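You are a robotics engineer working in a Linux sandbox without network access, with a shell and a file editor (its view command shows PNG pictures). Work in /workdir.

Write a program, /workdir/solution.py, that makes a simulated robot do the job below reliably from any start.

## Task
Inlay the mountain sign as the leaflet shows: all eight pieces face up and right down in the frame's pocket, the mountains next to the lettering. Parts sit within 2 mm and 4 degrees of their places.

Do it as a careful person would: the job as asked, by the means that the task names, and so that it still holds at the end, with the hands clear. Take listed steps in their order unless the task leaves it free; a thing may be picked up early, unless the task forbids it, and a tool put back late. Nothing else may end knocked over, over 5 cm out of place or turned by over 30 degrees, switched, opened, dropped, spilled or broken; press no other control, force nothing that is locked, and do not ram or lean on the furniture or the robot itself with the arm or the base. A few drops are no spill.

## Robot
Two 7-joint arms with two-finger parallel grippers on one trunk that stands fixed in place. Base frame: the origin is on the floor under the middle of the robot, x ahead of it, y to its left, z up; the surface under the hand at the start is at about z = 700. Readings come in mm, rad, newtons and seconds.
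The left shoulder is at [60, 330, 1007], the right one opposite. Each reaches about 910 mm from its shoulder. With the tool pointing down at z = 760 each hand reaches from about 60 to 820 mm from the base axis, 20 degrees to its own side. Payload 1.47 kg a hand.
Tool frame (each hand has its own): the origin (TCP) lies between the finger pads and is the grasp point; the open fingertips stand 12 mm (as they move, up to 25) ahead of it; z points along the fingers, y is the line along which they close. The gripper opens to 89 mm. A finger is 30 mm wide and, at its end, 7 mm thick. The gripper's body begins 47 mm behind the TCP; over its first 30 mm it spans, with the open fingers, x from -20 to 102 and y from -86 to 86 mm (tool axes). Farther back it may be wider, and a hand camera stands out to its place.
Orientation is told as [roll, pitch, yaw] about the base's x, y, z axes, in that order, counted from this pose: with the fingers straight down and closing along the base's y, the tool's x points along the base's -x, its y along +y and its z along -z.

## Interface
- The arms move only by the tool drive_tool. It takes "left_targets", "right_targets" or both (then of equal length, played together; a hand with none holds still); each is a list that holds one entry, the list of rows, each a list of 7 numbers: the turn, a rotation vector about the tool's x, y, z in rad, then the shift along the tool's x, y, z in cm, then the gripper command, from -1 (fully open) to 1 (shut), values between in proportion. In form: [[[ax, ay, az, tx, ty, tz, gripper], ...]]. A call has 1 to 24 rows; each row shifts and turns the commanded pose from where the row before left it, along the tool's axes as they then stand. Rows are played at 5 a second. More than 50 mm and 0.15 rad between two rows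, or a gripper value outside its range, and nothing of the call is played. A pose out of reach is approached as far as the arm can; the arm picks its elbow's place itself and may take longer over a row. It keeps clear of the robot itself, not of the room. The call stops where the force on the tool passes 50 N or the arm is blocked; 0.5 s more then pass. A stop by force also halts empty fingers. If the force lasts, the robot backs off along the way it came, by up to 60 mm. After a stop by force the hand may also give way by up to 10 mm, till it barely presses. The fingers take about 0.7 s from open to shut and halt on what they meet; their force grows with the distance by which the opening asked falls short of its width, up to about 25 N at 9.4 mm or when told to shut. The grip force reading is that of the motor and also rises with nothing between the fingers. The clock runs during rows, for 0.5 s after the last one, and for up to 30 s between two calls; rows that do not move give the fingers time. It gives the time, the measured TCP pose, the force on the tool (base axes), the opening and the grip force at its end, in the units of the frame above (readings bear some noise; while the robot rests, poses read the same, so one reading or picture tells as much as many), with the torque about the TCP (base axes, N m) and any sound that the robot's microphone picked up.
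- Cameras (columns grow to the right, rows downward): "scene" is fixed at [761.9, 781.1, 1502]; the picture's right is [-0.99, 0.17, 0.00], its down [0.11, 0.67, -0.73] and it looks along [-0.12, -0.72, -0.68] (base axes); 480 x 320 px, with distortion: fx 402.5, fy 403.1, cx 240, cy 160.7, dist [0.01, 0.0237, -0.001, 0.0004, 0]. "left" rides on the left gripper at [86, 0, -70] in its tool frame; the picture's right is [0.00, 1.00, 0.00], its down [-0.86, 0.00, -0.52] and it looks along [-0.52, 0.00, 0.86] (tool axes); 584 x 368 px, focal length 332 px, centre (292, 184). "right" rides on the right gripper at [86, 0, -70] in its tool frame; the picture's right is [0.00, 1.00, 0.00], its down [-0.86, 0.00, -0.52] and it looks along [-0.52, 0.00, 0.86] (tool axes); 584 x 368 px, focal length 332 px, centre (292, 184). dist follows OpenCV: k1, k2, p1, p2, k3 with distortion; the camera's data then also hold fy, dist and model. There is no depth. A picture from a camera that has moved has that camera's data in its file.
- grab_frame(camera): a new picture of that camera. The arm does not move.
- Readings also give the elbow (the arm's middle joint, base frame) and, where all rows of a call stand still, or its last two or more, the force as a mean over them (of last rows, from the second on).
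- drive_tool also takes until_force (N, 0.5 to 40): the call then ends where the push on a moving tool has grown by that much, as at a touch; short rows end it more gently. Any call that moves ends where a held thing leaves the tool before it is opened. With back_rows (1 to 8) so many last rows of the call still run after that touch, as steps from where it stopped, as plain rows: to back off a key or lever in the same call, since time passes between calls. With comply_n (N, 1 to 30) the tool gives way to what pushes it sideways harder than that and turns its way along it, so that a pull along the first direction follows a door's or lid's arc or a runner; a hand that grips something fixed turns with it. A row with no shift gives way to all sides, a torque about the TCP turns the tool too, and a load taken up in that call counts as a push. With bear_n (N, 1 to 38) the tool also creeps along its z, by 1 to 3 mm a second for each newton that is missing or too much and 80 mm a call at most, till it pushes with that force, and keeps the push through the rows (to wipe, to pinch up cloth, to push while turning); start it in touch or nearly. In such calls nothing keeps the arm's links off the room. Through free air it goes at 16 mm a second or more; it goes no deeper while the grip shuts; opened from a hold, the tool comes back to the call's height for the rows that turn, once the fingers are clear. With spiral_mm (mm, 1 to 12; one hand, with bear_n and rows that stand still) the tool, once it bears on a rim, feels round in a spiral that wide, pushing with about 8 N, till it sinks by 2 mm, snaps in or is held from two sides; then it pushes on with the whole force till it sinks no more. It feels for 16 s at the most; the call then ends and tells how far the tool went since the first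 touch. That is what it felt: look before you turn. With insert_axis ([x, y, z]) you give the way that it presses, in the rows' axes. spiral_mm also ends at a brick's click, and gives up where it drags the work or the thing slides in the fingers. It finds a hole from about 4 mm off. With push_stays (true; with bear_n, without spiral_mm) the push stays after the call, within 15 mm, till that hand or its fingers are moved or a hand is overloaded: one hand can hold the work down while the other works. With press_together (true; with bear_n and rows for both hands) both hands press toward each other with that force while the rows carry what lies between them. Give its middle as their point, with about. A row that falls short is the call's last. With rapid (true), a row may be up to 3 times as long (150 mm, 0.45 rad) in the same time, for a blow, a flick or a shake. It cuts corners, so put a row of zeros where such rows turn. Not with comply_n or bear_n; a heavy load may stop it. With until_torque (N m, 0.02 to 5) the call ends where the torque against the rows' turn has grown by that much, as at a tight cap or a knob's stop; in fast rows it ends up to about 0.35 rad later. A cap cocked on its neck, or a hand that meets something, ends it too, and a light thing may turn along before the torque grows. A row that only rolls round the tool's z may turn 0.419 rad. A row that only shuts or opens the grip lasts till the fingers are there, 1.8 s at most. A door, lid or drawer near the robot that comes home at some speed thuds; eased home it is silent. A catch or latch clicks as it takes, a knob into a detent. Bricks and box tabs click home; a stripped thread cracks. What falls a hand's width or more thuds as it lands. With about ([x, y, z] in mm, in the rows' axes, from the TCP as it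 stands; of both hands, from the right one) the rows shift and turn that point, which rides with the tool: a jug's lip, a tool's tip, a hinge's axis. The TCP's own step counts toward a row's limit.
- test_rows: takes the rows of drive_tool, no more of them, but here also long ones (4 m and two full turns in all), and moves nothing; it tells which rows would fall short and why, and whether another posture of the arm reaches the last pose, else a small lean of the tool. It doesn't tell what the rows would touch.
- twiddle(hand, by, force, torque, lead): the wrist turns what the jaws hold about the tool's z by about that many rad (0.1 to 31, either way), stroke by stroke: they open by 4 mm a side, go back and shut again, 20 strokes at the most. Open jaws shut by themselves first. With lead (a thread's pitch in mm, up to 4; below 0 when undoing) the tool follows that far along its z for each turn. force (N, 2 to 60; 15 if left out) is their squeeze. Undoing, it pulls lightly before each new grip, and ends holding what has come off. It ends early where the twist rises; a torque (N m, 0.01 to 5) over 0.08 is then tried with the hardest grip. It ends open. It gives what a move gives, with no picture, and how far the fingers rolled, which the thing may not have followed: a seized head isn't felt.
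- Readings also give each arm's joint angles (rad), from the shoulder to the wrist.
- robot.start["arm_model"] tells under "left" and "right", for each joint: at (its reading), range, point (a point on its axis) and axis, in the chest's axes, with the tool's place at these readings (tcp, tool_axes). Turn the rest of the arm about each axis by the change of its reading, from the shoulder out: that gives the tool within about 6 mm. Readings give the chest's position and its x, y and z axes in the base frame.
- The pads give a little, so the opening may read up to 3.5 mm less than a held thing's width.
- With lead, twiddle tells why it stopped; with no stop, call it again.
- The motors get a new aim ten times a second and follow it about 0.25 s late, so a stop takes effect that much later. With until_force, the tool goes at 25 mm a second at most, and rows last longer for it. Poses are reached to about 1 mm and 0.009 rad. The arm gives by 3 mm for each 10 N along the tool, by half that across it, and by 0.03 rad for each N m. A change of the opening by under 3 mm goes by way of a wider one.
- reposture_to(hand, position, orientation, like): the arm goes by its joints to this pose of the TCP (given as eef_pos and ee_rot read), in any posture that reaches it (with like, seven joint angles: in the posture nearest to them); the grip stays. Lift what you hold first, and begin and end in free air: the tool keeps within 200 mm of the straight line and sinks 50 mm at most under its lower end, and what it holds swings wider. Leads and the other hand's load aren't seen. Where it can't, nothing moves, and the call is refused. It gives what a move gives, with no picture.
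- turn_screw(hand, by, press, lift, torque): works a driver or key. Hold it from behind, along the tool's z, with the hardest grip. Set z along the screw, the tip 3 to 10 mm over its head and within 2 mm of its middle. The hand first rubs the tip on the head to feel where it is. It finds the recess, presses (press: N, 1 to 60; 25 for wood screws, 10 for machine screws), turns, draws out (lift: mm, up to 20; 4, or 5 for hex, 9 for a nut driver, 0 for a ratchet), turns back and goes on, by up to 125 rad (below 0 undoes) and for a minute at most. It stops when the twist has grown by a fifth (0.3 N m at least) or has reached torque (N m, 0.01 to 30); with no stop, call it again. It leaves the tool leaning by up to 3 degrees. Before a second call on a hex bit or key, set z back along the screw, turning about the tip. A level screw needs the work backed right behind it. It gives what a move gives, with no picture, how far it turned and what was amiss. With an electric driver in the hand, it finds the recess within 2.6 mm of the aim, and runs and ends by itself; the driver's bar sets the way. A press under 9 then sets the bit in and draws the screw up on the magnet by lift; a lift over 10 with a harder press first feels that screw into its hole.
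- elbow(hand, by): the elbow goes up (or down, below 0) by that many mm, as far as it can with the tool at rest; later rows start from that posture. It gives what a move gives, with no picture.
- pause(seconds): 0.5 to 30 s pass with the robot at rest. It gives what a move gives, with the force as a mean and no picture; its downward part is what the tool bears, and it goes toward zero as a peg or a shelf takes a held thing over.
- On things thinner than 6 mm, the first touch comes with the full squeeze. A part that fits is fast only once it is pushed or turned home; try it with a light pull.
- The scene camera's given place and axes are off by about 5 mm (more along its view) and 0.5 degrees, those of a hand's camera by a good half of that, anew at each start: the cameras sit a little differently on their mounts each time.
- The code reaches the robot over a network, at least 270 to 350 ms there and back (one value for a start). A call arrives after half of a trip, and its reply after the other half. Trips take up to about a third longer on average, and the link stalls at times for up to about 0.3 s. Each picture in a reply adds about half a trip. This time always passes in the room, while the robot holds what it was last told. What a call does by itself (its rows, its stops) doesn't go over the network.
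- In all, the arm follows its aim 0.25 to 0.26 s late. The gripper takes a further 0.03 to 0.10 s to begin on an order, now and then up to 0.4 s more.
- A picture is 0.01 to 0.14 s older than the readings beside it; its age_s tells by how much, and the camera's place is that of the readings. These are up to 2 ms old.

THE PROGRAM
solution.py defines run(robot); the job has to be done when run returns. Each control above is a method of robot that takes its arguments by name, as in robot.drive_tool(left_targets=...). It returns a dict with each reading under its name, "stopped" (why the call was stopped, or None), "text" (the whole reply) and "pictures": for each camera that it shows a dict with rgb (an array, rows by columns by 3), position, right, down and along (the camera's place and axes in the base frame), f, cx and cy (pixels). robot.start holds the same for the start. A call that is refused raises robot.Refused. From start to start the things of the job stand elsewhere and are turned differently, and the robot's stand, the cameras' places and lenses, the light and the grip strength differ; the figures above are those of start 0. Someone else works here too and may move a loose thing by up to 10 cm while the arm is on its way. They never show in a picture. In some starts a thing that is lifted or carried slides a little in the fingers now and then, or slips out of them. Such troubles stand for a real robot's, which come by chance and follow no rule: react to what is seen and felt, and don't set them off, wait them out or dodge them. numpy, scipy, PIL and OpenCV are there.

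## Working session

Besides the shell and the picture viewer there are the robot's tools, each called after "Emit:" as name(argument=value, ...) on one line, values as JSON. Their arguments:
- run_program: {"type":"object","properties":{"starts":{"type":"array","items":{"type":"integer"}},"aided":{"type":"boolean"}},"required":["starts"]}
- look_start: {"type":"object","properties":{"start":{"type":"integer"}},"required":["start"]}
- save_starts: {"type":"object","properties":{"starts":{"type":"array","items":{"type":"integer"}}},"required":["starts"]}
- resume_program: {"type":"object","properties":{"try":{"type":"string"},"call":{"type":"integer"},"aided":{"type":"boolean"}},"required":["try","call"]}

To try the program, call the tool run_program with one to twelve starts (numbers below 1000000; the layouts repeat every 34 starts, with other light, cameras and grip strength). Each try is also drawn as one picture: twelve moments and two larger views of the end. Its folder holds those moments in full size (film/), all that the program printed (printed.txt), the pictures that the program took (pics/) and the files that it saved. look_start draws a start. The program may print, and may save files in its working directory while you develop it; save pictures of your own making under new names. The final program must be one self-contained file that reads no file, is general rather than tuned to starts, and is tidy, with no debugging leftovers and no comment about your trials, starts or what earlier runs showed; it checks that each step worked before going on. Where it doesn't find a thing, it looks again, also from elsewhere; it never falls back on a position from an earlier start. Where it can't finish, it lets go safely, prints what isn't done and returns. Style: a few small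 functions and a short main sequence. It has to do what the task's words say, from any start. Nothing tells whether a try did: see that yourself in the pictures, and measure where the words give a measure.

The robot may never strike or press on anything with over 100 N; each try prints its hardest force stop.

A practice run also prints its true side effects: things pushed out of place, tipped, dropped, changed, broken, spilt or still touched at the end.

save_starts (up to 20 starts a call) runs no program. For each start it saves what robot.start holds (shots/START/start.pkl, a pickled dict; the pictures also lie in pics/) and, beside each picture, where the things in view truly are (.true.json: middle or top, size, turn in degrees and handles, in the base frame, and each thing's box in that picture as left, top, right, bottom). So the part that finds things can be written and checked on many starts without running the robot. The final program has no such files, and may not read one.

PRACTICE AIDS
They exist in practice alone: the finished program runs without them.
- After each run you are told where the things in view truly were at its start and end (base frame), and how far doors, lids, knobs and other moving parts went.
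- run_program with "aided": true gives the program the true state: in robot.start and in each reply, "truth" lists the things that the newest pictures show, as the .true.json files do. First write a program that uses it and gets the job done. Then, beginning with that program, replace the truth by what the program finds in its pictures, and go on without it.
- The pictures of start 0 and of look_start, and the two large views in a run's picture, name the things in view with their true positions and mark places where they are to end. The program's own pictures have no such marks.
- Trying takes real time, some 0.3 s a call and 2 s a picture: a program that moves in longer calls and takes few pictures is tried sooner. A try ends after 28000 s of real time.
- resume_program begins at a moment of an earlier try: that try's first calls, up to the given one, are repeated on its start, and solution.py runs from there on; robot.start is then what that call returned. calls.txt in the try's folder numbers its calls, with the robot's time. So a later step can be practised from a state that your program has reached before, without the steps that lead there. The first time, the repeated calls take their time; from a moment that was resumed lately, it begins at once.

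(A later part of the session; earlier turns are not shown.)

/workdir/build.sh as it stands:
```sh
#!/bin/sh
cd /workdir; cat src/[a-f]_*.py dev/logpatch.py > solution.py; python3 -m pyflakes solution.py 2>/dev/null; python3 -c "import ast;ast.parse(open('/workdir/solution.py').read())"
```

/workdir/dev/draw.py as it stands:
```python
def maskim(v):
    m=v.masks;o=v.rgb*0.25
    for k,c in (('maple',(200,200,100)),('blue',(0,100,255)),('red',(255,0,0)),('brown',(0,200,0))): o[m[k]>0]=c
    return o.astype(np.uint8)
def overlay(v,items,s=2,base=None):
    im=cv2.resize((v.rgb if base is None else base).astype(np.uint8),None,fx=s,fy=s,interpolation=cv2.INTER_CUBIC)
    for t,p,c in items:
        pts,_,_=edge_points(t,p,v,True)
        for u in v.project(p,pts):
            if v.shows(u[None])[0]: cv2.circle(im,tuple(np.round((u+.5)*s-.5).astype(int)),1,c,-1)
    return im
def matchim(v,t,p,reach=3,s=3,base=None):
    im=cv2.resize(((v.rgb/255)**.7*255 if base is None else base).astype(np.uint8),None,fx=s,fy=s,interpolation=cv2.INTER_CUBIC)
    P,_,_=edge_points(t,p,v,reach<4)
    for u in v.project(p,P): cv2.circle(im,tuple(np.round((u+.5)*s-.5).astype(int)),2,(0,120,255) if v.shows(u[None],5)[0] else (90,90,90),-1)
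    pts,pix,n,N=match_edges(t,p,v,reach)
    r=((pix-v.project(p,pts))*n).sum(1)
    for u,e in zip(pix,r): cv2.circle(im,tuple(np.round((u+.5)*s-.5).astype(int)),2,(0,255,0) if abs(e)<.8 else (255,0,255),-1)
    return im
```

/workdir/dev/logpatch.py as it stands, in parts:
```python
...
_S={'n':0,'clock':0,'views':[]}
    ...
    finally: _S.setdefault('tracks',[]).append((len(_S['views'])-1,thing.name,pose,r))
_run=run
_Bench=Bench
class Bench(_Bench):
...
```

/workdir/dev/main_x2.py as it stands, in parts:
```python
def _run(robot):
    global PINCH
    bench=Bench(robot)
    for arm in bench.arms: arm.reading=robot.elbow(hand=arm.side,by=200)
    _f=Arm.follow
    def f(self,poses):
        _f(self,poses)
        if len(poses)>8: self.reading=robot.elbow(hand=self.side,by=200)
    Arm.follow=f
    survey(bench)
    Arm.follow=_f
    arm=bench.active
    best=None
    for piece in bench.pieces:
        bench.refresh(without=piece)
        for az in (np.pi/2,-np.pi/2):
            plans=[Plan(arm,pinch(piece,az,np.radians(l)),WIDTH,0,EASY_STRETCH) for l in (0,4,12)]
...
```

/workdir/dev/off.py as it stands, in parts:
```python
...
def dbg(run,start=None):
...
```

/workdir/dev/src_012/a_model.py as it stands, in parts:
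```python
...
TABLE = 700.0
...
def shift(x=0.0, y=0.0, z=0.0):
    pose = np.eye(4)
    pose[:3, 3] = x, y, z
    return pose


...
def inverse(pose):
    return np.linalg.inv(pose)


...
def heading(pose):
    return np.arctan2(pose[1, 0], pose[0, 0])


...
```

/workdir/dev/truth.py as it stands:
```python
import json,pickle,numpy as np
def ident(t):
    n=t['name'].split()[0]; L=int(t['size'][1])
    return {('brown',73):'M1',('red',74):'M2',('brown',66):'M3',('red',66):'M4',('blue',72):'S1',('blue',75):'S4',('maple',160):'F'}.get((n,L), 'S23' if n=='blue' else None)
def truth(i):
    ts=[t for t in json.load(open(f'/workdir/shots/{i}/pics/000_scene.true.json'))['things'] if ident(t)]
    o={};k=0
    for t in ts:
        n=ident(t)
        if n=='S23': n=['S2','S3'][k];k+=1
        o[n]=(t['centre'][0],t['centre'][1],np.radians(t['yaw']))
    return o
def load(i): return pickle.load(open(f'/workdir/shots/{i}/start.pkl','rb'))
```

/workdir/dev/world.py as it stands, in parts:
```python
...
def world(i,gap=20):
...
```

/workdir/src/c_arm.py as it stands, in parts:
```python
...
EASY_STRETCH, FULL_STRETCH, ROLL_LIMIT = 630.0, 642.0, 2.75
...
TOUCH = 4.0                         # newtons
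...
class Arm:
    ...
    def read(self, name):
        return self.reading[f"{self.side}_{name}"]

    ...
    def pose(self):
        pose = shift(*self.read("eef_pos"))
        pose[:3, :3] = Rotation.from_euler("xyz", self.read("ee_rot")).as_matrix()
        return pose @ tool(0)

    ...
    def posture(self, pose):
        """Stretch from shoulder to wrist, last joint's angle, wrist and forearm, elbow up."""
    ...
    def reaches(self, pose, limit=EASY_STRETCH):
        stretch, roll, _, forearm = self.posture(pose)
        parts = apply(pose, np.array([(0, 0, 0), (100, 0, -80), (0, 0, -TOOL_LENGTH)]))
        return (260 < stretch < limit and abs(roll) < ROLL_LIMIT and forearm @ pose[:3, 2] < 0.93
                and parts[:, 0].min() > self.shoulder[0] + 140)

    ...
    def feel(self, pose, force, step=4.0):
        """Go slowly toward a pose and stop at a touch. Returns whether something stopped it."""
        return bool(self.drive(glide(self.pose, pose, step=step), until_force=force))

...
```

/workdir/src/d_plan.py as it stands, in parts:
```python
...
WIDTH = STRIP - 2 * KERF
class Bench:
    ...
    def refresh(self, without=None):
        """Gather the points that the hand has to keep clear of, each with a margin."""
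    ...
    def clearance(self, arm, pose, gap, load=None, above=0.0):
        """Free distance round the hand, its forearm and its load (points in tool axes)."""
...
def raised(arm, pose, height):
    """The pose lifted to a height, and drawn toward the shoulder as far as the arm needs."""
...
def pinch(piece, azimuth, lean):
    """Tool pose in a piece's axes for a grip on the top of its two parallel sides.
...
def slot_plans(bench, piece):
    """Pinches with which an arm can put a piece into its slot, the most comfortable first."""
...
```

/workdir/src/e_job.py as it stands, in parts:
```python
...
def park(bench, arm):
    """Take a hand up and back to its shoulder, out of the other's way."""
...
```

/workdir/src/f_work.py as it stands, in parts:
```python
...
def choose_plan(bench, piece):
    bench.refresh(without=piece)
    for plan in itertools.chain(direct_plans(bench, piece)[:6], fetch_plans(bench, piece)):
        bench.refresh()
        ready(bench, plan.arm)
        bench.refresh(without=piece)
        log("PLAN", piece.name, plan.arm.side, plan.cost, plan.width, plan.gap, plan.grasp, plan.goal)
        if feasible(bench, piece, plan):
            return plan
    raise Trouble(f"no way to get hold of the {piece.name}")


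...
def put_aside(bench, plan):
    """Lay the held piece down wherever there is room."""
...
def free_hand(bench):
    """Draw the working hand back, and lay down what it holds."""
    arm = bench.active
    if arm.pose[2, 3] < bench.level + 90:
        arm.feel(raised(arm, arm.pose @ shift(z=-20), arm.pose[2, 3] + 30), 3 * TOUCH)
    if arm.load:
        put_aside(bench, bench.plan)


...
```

```bash
cd /workdir; python3 - <<'E'
import re
p='src/f_work.py'; s=open(p).read()
s=s.replace('''    arm = bench.active
    if arm.pose[2, 3] < bench.level + 90:
        arm.feel(raised(arm, arm.pose @ shift(z=-20), arm.pose[2, 3] + 30), 3 * TOUCH)
    if arm.load:
        put_aside(bench, bench.plan)
''','''    for arm in bench.arms:
        if arm.pose[2, 3] < bench.level + 90:
            arm.feel(raised(arm, arm.pose @ shift(z=-20), arm.pose[2, 3] + 30), 3 * TOUCH)
        if arm.load:
            put_aside(bench, bench.plan)
''')
s=s.replace('''    bench.refresh()
    park(bench, bench.active)
''','''    bench.refresh()
    if bench.active:
        park(bench, bench.active)
''')
open(p,'w').write(s)
p='dev/logpatch.py'; s=open(p).read()
s=s.replace("_run=run\n","""_watch=watch
def watch(arm):
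    piece=arm.load; g=piece.grasp; ok=False
    try:
        v=_watch(arm); ok=True; return v
    finally: _S.setdefault('tracks',[]).append((len(_S['views'])-1,piece.name,arm.pose@inverse(g),piece.pose if ok else None))
_run=run
""")
open(p,'w').write(s)
E
grep -n "self.reading" src/c_arm.py | head -20; ./build.sh; (time python3 dev/t8.py 0 1 2 3 4 5 6 7 8 9 10 11) > /tmp/a.txt 2>&1 & (python3 dev/t8.py 12 13 14 15 16 17 18 19 20 21 22 23) > /tmp/b.txt 2>&1; wait; cat /tmp/a.txt /tmp/b.txt
```

```text
62:        self.reading = robot.start
74:        return self.reading[f"{self.side}_{name}"]
153:            self.reading = self.robot.drive_tool(**targets, **options)
154:            if self.load and ("left the tool" in (self.reading["stopped"] or "") or not self.holding):
159:            if self.reading["stopped"]:
161:        return self.reading["stopped"]
171:            self.reading = self.robot.elbow(hand=self.side, by=200)
176:        self.reading = self.robot.reposture_to(
0 M1R f2 | M2R | M3R | M4R*w48 l25 f4 | M4R | S1R l4 | S2L*w39 | S2R | S3R | S4R
1 M1R l4 | M2R | M3R | M4R*w48 l25 | M4R | S1L*w39 | S1R l8 | S2R l20 | S3R | S4R
2 M1R | M2R | M3R | M4R*w48 l30 f2 | M4R | S1R l8 | S2L*w39 | S2R | S3R l4 | S4R
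3 M1R | M2R l4 | M3R | M4R*w76 l40 f4 | M4R | S1R l8 | S2L*w39 | S2R l4 | S3L*w39 | S3R | S4R
4 M1R | M2L l4 | M3L l4 | M4R*w48 l30 | M4R l4 | S1R l20 | S2L l20 z862 | S3L l12 f5 | S4R
5 M1R | M2L | M3L | M4L*w48 l35 f0 z844 | M4L | S1L l4 | S2L l4 | S3L l8 f4 | S4R
6 M1R | M2R | M3R | M4R*w48 l35 f5 | M4R | S1R l4 | S2L*w39 | S2R | S3L*w39 l10 | S3R | S4R
7 M1R | M2L l4 | M3L l4 | M4L*w48 l25 z856 | M4L | S1R | S2L*w39 | S2R | S3L*w39 | S3R | S4R
8 M1L f4 | M2L | M3L | M4L*w48 l20 z860 | M4L | S1L*w39 | S1L l12 | S2L | S3L | S4L
9 M1R | M2L | M3L | M4L l16 f3 | S1R l8 | S2L l12 | S3L l4 | S4R
10 M1L l12 | M2L | M3L | M4L z873 | S1L*w39 | S1L l8 | S2L l4 | S3L | S4L*w39 | S4L l12
11 M1R | M2L*w39 | M2R | M3R | M4R*w48 l30 z850 | M4R | S1R*w39 | S1R l12 | S2L*w39 | S2R l8 | S3L*w39 l15 | S3R | S4R l4

real	0m41.442s
user	0m40.685s
sys	0m0.439s
12 M1R | M2R | M3R | M4R*w39 l30 | M4R | S1R l4 | S2L*w39 | S2R | S3R l12 | S4R l4
13 M1R | M2L*w39 | M2R | M3R | M4R*w48 l25 | M4R | S1R*w39 | S1R l8 | S2L*w39 | S2R l4 | S3L*w39 l5 | S3R | S4R
14 M1R z873 | M2R | M3R | M4L l12 | S1L*w39 | S1R l4 | S2L*w39 | S2R l4 | S3R l8 | S4R
15 M1R | M2R | M3R | M4L l12 | S1R l4 | S2L*w39 | S2R | S3L l8 | S4R
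16 M1R | M2R | M3R | M4R*w48 l20 | M4R | S1R | S2L*w39 | S2R l8 | S3R l12 | S4R l4
17 M1R | M2R | M3R | M4R*w48 l45 f2 | M4R | S1R | S2L*w39 | S2R | S3L*w39 l25 | S3R | S4R
18 M1R | M2L l8 | M3R | M4L*w39 l25 z857 | M4L l4 | S1L l16 | S2L l16 | S3L*w39 l10 | S3R | S4R l4
19 M1R*w39 l30 z851 | M1R | M2R | M3R | M4R*w48 l20 | M4R | S1R l8 | S2L*w39 | S2R | S3R l8 | S4R
20 M1R | M2R | M3R | M4R*w39 l30 z851 | M4R | S1R l4 | S2L*w39 | S2R | S3L*w39 l5 | S3R | S4R
21 M1L l4 | M2L*w39 l30 | M2L | M3R | M4L | S1R*w39 | S1R*w39 | S1R*w39 | S2L l8 | S3L l4 | S4R l4
22 M1L l4 | M2L l4 | M3L | M4L*w39 l40 f0 | M4L | S1L l16 | S2L l12 | S3L l8 | S4R
23 M1R | M2R | M3R | M4R*w48 l10 | M4R | S1R l8 | S2L*w39 | S2R l4 | S3R l4 | S4R l4
```

```bash
cd /workdir; cat dev/world.py; cat > /tmp/q.py <<'E'
exec(open('/workdir/dev/world.py').read())
b=world(21)
for p in b.pieces[:4]: p.inlaid=True
piece=b.pieces[4]; b.refresh(without=piece); b.active=b.arms[0]
print(b.frame.pose, np.degrees(heading(b.frame.pose)), piece.pose)
for arm, azimuth, lean in itertools.product(b.arms, (np.pi / 2, -np.pi / 2), np.radians(np.arange(-20, 21, 4))):
    grasp = pinch(piece, azimuth, lean)
    pose = b.frame.pose @ piece.slot @ grasp
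    s,r,w,f=arm.posture(pose)
    print(arm.side,round(azimuth,1),round(np.degrees(lean)),round(s),round(r,2),round(f@pose[:3,2],2),arm.reaches(pose,EASY_STRETCH+5),arm.reaches(shift(z=50) @ pose, FULL_STRETCH),round(b.clearance(arm, pose, WIDTH + 10, above=TABLE + 42),1))
E
python3 /tmp/q.py; grep -n "PLAN" runs/012_start21/printed.txt
```

```text
# synthetic benches for the known layouts, using the real stereo cloud of start 17
exec(open('/workdir/dev/off.py').read())
NAMES=['M1','M2','M3','M4','S1','S2','S3','S4']
_b17,_V17,_=dbg('009_start17')
_cloud=np.concatenate([apply(_V17[3*k].camera,stereo(_V17[3*k],_V17[3*k+1:3*k+3])) for k in range(4)]) if not glob.glob('/workdir/dev/cloud17.npy') else np.load('/workdir/dev/cloud17.npy')
np.save('/workdir/dev/cloud17.npy',_cloud)
def true_pose(t,x,y,yaw):
    c=(t.outline.min(0)+t.outline.max(0))/2
    return shift(x,y,700)@turn(z=yaw)@shift(*-c)
def stand(i):
    T,T0=truth(i),truth(17)
    if i in (8,10,21):
        l={8:(573,581),10:(573,631),21:(373,581)}[i]
        return shift(*l)@turn(z=np.pi/4)@shift(-816,-147)
    d=np.mean([np.subtract(T[n][:2],T0[n][:2]) for n in T],axis=0)
    known={0:(745,147),2:(780,112),3:(780,182),6:(780,112),12:(780,112),13:(816,147),14:(745,147),15:(745,147),17:(816,147),18:(816,218),19:(745,147),23:(710,182)}
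    if i in known: return shift(known[i][0]-816,known[i][1]-147)
    d=d+[8,-4]
    a,b=np.round((d[0]+d[1])/70.7),np.round((d[0]-d[1])/70.7)
    return shift(35.36*(a+b),35.36*(a-b))
def world(i,gap=20):
    b=Bench(R(i)); T=truth(i)
    b.frame.pose=true_pose(b.frame,*T['F'])
    for n,p in zip(NAMES,b.pieces): p.pose=true_pose(p,*T[n])
    P=_cloud[_cloud[:,2]>710]
    T17=truth(17)
    own=np.concatenate([apply(true_pose(t,*T17[n]),t.skin) for n,t in zip(['F']+NAMES,[b.frame]+b.pieces)])
    P=P[cKDTree(own).query(P)[0]>15]
    P=P[np.unique(np.round(P/5),axis=0,return_index=True)[1]]
    L=shift(849.3,-42.8,700)@turn(z=np.radians(-45))      # leaflet axes: side edge at y=42
    loc=apply(inverse(L),P); board=(loc[:,1]>10)&(loc[:,0]>-75)&(loc[:,0]<115)&((loc[:,2]>60)|(loc[:,1]>30))
    S=stand(i); m=apply(inverse(S@L)@b.pieces[3].pose,b.pieces[3].corners)
    natural=42-m[:,1].max()
    loc[board,1]+=gap-natural if gap is not None and (natural<gap or gap<0) else 0
    b.natural=natural; b.m4=m.mean(0); b.L=S@L
    b.others=apply(S@L,loc)
    b.ground=[t.pose[:2,3] for t in [b.frame,*b.pieces]]
    for a in b.arms: a.calibrated=True
    b.active=nearest_arm(b,b.frame.pose[:3,3])
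    b.refresh()
    return b
[[  0.02   1.     0.   454.  ]
 [ -1.     0.02   0.   284.  ]
 [  0.     0.     1.   700.  ]
 [  0.     0.     0.     1.  ]] -89.0 [[  0.19   0.98   0.   311.34]
 [ -0.98   0.19   0.   112.34]
 [  0.     0.     1.   700.  ]
 [  0.     0.     0.     1.  ]]
left 1.6 -20 464 -3.13 0.53 False False 1.1
left 1.6 -16 444 -3.13 0.62 False False 6.0
left 1.6 -12 425 -3.13 0.7 False False 10.8
left 1.6 -8 406 -3.13 0.77 False False 15.7
left 1.6 -4 386 -3.13 0.84 False False 20.7
left 1.6 0 368 -3.13 0.89 False False 25.6
left 1.6 4 350 -3.12 0.94 False False 29.5
left 1.6 8 333 -3.12 0.97 False False 30.0
left 1.6 12 316 -3.11 0.99 False False 30.0
left 1.6 16 323 2.43 1.0 False False 30.0
left 1.6 20 287 -3.12 0.99 False False 30.0
left -1.6 -20 287 0.02 0.99 False False 22.2
left -1.6 -16 323 -0.71 1.0 False False 16.9
left -1.6 -12 316 0.03 0.99 False False 11.7
left -1.6 -8 333 0.02 0.97 False True 6.6
left -1.6 -4 350 0.02 0.94 False True 1.8
left -1.6 0 368 0.02 0.89 True True -2.9
left -1.6 4 386 0.01 0.84 True True -5.2
left -1.6 8 406 0.01 0.77 True True -7.1
left -1.6 12 425 0.01 0.7 True True -8.8
left -1.6 16 444 0.01 0.62 True True -10.2
left -1.6 20 464 0.01 0.53 True True -9.3
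right 1.6 -20 788 -2.29 0.0 False False 1.1
right 1.6 -16 776 -2.27 0.05 False False 6.0
right 1.6 -12 765 -2.25 0.1 False False 10.8
right 1.6 -8 753 -2.23 0.14 False False 15.7
right 1.6 -4 742 -2.2 0.19 False False 20.7
right 1.6 0 731 -2.17 0.23 False False 25.6
right 1.6 4 721 -2.14 0.27 False False 29.5
right 1.6 8 712 -2.1 0.31 False False 30.0
right 1.6 12 703 -2.06 0.35 False False 30.0
right 1.6 16 694 -2.02 0.38 False False 30.0
right 1.6 20 686 -1.97 0.41 False False 30.0
right -1.6 -20 686 1.17 0.41 False False 22.2
right -1.6 -16 694 1.12 0.38 False False 16.9
right -1.6 -12 703 1.08 0.35 False False 11.7
right -1.6 -8 712 1.04 0.31 False False 6.6
right -1.6 -4 721 1.0 0.27 False False 1.8
right -1.6 0 731 0.97 0.23 False False -2.9
right -1.6 4 742 0.94 0.19 False False -5.2
right -1.6 8 753 0.92 0.14 False False -7.1
right -1.6 12 765 0.89 0.1 False False -8.8
right -1.6 16 776 0.87 0.05 False False -10.2
right -1.6 20 788 0.85 0.0 False False -9.3
24:[80 119s] PLAN brown mountain piece 1 left 0.00 39.70 57.70 <-2.6 -9.9 44.1 az -90.0 z 0.00,0.00> None
39:[106 184s] PLAN red mountain piece 2 left 1.05 39.70 57.70 <1.5 4.6 38.7 az -90.0 z 0.00,-0.50> <396.2 124.9 699.4 yaw -60.3 tilt 0.0,0.0>
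48:[121 215s] PLAN red mountain piece 2 left 0.00 39.70 57.70 <1.5 0.0 44.1 az -90.0 z 0.00,0.00> None
69:[160 283s] PLAN brown mountain piece 3 right 1.26 39.70 57.70 <-1.2 0.0 44.1 az -90.0 z 0.00,0.00> None
85:[188 337s] PLAN red mountain piece 4 left 0.40 39.70 51.70 <2.5 -9.2 44.1 az -90.0 z 0.00,0.00> None
100:[213 382s] PLAN blue sky piece 1 left 0.00 39.70 57.70 <2.7 15.4 38.1 az -90.0 z 0.00,0.00> None
114:[236 424s] PLAN blue sky piece 2 left 0.51 39.70 57.70 <-2.1 14.6 40.0 az -90.0 z 0.00,-0.14> None
129:[261 471s] PLAN blue sky piece 3 left 0.20 39.70 57.70 <1.3 6.6 39.1 az -90.0 z 0.00,-0.07> None
145:[291 523s] PLAN blue sky piece 4 right 0.91 39.70 57.70 <-2.1 8.6 39.1 az -90.0 z -0.00,0.07> None
147:[292 523s] PLAN blue sky piece 4 right 0.93 39.70 57.70 <-2.1 9.5 38.1 az 90.0 z 0.00,0.00> None
149:[293 523s] PLAN blue sky piece 4 right 1.01 39.70 57.70 <-2.1 7.6 40.0 az -90.0 z -0.00,0.14> None
151:[294 523s] PLAN blue sky piece 4 right 1.35 39.70 57.70 <-2.1 6.5 40.7 az -90.0 z -0.00,0.21> None
153:[295 523s] PLAN blue sky piece 4 right 1.61 39.70 57.70 <-2.1 9.5 38.1 az -90.0 z 0.00,0.00> None
155:[296 523s] PLAN blue sky piece 4 right 0.00 39.70 57.70 <-2.1 -0.0 30.6 az -90.0 z 0.00,0.00> <312.2 112.9 699.5 yaw -88.7 tilt 0.0,0.0>
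157:[297 523s] PLAN blue sky piece 4 right 0.17 39.70 57.70 <-2.1 -1.1 31.5 az -90.0 z -0.00,0.09> <312.2 112.9 699.5 yaw -88.7 tilt 0.0,0.0>
159:[298 523s] PLAN blue sky piece 4 right 0.35 39.70 57.70 <-2.1 -2.1 32.2 az -90.0 z -0.00,0.17> <312.2 112.9 699.5 yaw -88.7 tilt 0.0,0.0>
168:[314 560s] PLAN blue sky piece 4 right 0.51 39.70 57.70 <-2.1 8.6 39.1 az 90.0 z 0.00,0.07> None
```

```bash
cd /workdir; sed -n 140,185p runs/012_start21/printed.txt | cut -c1-330; cat > /tmp/q.py <<'E'
exec(open('/workdir/dev/off.py').read())
b,V,d=dbg('012_start21')
for a in b.arms: a.calibrated=True
b.active=b.arms[0]
for k,piece in enumerate(b.pieces):
    for j,p in enumerate(b.pieces):
        p.inlaid=j<k
        if j>=k: p.pose=None
    b.refresh(without=piece)
    print(piece.name,[(p.arm.side,round(p.cost,1)) for p in slot_plans(b,piece)][:8])
E
python3 /tmp/q.py
```

```text
[283 505s] aimed <-0.4 -0.1 1.8 yaw 0.2 tilt -0.2,0.5> 6.51 [2.40 1.20 1.20] False
[284 508s] entered <-0.5 -0.0 -3.7 yaw 0.2 tilt -0.1,0.5> 1.01 [4.00 -0.60 2.20] False
[285 509s] rested <-0.5 -0.1 -4.3 yaw 0.2 tilt -0.1,0.4> 0.39 [3.20 0.00 1.30] False
[289 517s] touched -0.19 [0.70 0.20 -0.10] stopped in row 12 (left hand): the force on the tool changed by as muc
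[291 523s]   at left <310.4 346.1 1041.3 az -170.1 z -0.00,0.01> stretch 331 roll -0.12/-0.17
[291 523s] PLAN blue sky piece 4 right 0.91 39.70 57.70 <-2.1 8.6 39.1 az -90.0 z -0.00,0.07> None
  test: right hand would fall short: row 6, 7, 8, 9, 10, 11, 12, 13, 14 (row 6: the arm would meet the other arm; short by 53.0 mm and 0.087 rad; another posture of the arm reaches the last pose)
[292 523s] PLAN blue sky piece 4 right 0.93 39.70 57.70 <-2.1 9.5 38.1 az 90.0 z 0.00,0.00> None
  test: right hand would fall short: row 6, 7, 8, 9, 10, 11 (row 6: the arm would meet the other arm; short by 68.0 mm and 0.436 rad; another posture of the arm reaches the last pose)
[293 523s] PLAN blue sky piece 4 right 1.01 39.70 57.70 <-2.1 7.6 40.0 az -90.0 z -0.00,0.14> None
  test: right hand would fall short: row 7, 8, 9, 10, 11, 12, 13, 14 (row 7: the arm would meet the other arm; short by 60.0 mm and 0.0 rad; another posture of the arm reaches the last pose)
[294 523s] PLAN blue sky piece 4 right 1.35 39.70 57.70 <-2.1 6.5 40.7 az -90.0 z -0.00,0.21> None
  test: right hand would fall short: row 10, 11, 12, 13, 14 (row 10: the arm would meet the other arm; short by 40.0 mm and 0.035 rad; another posture of the arm reaches the last pose)
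[295 523s] PLAN blue sky piece 4 right 1.61 39.70 57.70 <-2.1 9.5 38.1 az -90.0 z 0.00,0.00> None
  test: right hand would fall short: row 6, 7, 8, 9, 10, 11 (row 6: the arm would meet the other arm; short by 67.0 mm and 0.105 rad; another posture of the arm reaches the last pose)
[296 523s] PLAN blue sky piece 4 right 0.00 39.70 57.70 <-2.1 -0.0 30.6 az -90.0 z 0.00,0.00> <312.2 112.9 699.5 yaw -88.7 tilt 0.0,0.0>
  test: right hand would fall short: row 6, 7, 8, 9 (row 6: the arm would meet the other arm; short by 64.0 mm and 0.105 rad; another posture of the arm reaches the last pose)
[297 523s] PLAN blue sky piece 4 right 0.17 39.70 57.70 <-2.1 -1.1 31.5 az -90.0 z -0.00,0.09> <312.2 112.9 699.5 yaw -88.7 tilt 0.0,0.0>
  test: right hand would fall short: row 6, 7, 8 (row 6: the arm would meet the other arm; short by 11.0 mm and 0.017 rad; another posture of the arm reaches the last pose)
[298 523s] PLAN blue sky piece 4 right 0.35 39.70 57.70 <-2.1 -2.1 32.2 az -90.0 z -0.00,0.17> <312.2 112.9 699.5 yaw -88.7 tilt 0.0,0.0>
[300 532s]   at right <285.6 313.3 790.3 az -170.0 z 0.17,0.03> stretch 587 roll 1.22/1.25
[301 532s]   track blue sky piece 4 [0.91] <1.4 1.0 0.0 yaw 0.2 tilt 0.0,-0.0>
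[306 542s] gripped 39.70 39.70 <-0.2 0.9 -0.1 yaw 0.3 tilt -0.0,0.5>
[307 545s]   at right <286.9 313.9 793.3 az -170.1 z 0.17,0.03> stretch 588 roll 1.21/1.24
[308 545s]   track blue sky piece 4 [0.88] <0.0 0.8 0.0 yaw -0.0 tilt 0.0,-0.3>
[309 548s]   at right <298.3 113.4 791.9 az -178.8 z 0.18,0.01> stretch 408 roll 1.34/1.35
[310 548s]   track blue sky piece 4 [0.82] <-0.1 -0.0 0.0 yaw -0.0 tilt -0.0,-0.4>
[312 556s] laid <-0.1 0.9 0.2 yaw 0.3 tilt -0.1,-0.1>
[314 560s] PLAN blue sky piece 4 right 0.51 39.70 57.70 <-2.1 8.6 39.1 az 90.0 z 0.00,0.07> None
[317 568s]   at right <316.3 114.7 798.6 az 1.0 z 0.07,-0.00> stretch 430 roll -2.01/-1.75
[318 568s]   track blue sky piece 4 [0.81] <1.2 -0.6 0.0 yaw -0.1 tilt 0.0,0.0>
[323 578s] gripped 40.20 39.70 <-0.5 -0.7 0.3 yaw 0.2 tilt 0.2,0.1>
[324 580s]   at right <316.1 114.4 800.9 az 1.1 z 0.07,-0.01> stretch 432 roll -2.02/-1.76
[325 580s]   track blue sky piece 4 [0.72 0.92] <1.5 0.4 -1.3 yaw -0.1 tilt 0.1,2.2>
[326 584s]   at right <490.9 222.6 804.3 az 1.4 z 0.04,0.01> stretch 619 roll -2.24/-2.05
[327 584s]   track blue sky piece 4 [0.85] <-0.1 -0.1 0.1 yaw 0.0 tilt -0.0,0.0>
[327 584s]   track frame [0.93] <0.8 0.9 0.0 yaw 0.0 tilt 0.0,-0.0>
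[333 592s]   track blue sky piece 4 [0.65 0.43] <0.2 -0.1 0.0 yaw 0.0 tilt 0.0,0.1>
[333 592s]   track frame [0.96] <-0.2 -0.2 -0.0 yaw -0.0 tilt 0.0,0.0>
[335 596s] aimed <-0.9 -0.5 2.1 yaw -0.0 tilt 0.2,0.2> 6.61 [2.00 -3.10 -0.60] False
[336 599s] entered <-0.8 -0.5 -4.4 yaw -0.0 tilt 0.1,0.1> 0.13 [1.20 -3.20 1.40] False
[337 601s] rested <-0.8 -0.4 -4.5 yaw -0.1 tilt 0.0,0.1> 0.03 [0.70 -1.50 -0.10] False
[341 610s] touched -0.09 [0.30 -1.20 0.00] stopped in row 14 (right hand): the force on the tool changed by as mu
[343 617s]   at right <308.1 -348.5 1038.7 az -90.0 z 0.00,0.00> stretch 328 roll -1.65/-1.65
brown mountain piece 1 [('left', np.float64(0.0)), ('left', np.float64(0.2)), ('left', np.float64(0.5)), ('left', np.float64(0.9)), ('left', np.float64(1.5)), ('left', np.float64(2.2))]
red mountain piece 2 [('left', np.float64(0.0)), ('left', np.float64(0.2)), ('left', np.float64(0.5)), ('left', np.float64(0.9)), ('left', np.float64(1.5)), ('left', np.float64(2.2)), ('right', np.float64(2.5)), ('right', np.float64(2.5))]
brown mountain piece 3 [('left', np.float64(0.0)), ('left', np.float64(0.2)), ('left', np.float64(0.5)), ('right', np.float64(0.9)), ('right', np.float64(0.9)), ('right', np.float64(0.9)), ('right', np.float64(0.9)), ('left', np.float64(0.9))]
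red mountain piece 4 [('left', np.float64(0.0)), ('left', np.float64(0.2)), ('right', np.float64(0.4)), ('right', np.float64(0.4)), ('left', np.float64(0.5)), ('right', np.float64(0.6)), ('right', np.float64(0.6)), ('right', np.float64(0.6))]
blue sky piece 1 [('left', np.float64(0.0)), ('left', np.float64(0.2)), ('left', np.float64(0.5)), ('left', np.float64(1.3)), ('left', np.float64(2.6))]
blue sky piece 2 [('left', np.float64(0.0)), ('left', np.float64(0.2)), ('left', np.float64(0.5)), ('left', np.float64(0.9)), ('left', np.float64(2.2)), ('left', np.float64(3.6))]
blue sky piece 3 [('left', np.float64(0.0)), ('left', np.float64(0.2)), ('left', np.float64(0.5)), ('left', np.float64(1.5)), ('right', np.float64(1.9)), ('right', np.float64(1.9)), ('right', np.float64(2.3)), ('right', np.float64(2.3))]
blue sky piece 4 [('left', np.float64(0.8)), ('right', np.float64(0.9)), ('right', np.float64(0.9)), ('right', np.float64(1.0)), ('right', np.float64(1.0)), ('right', np.float64(1.1)), ('right', np.float64(1.3)), ('right', np.float64(1.3))]
```

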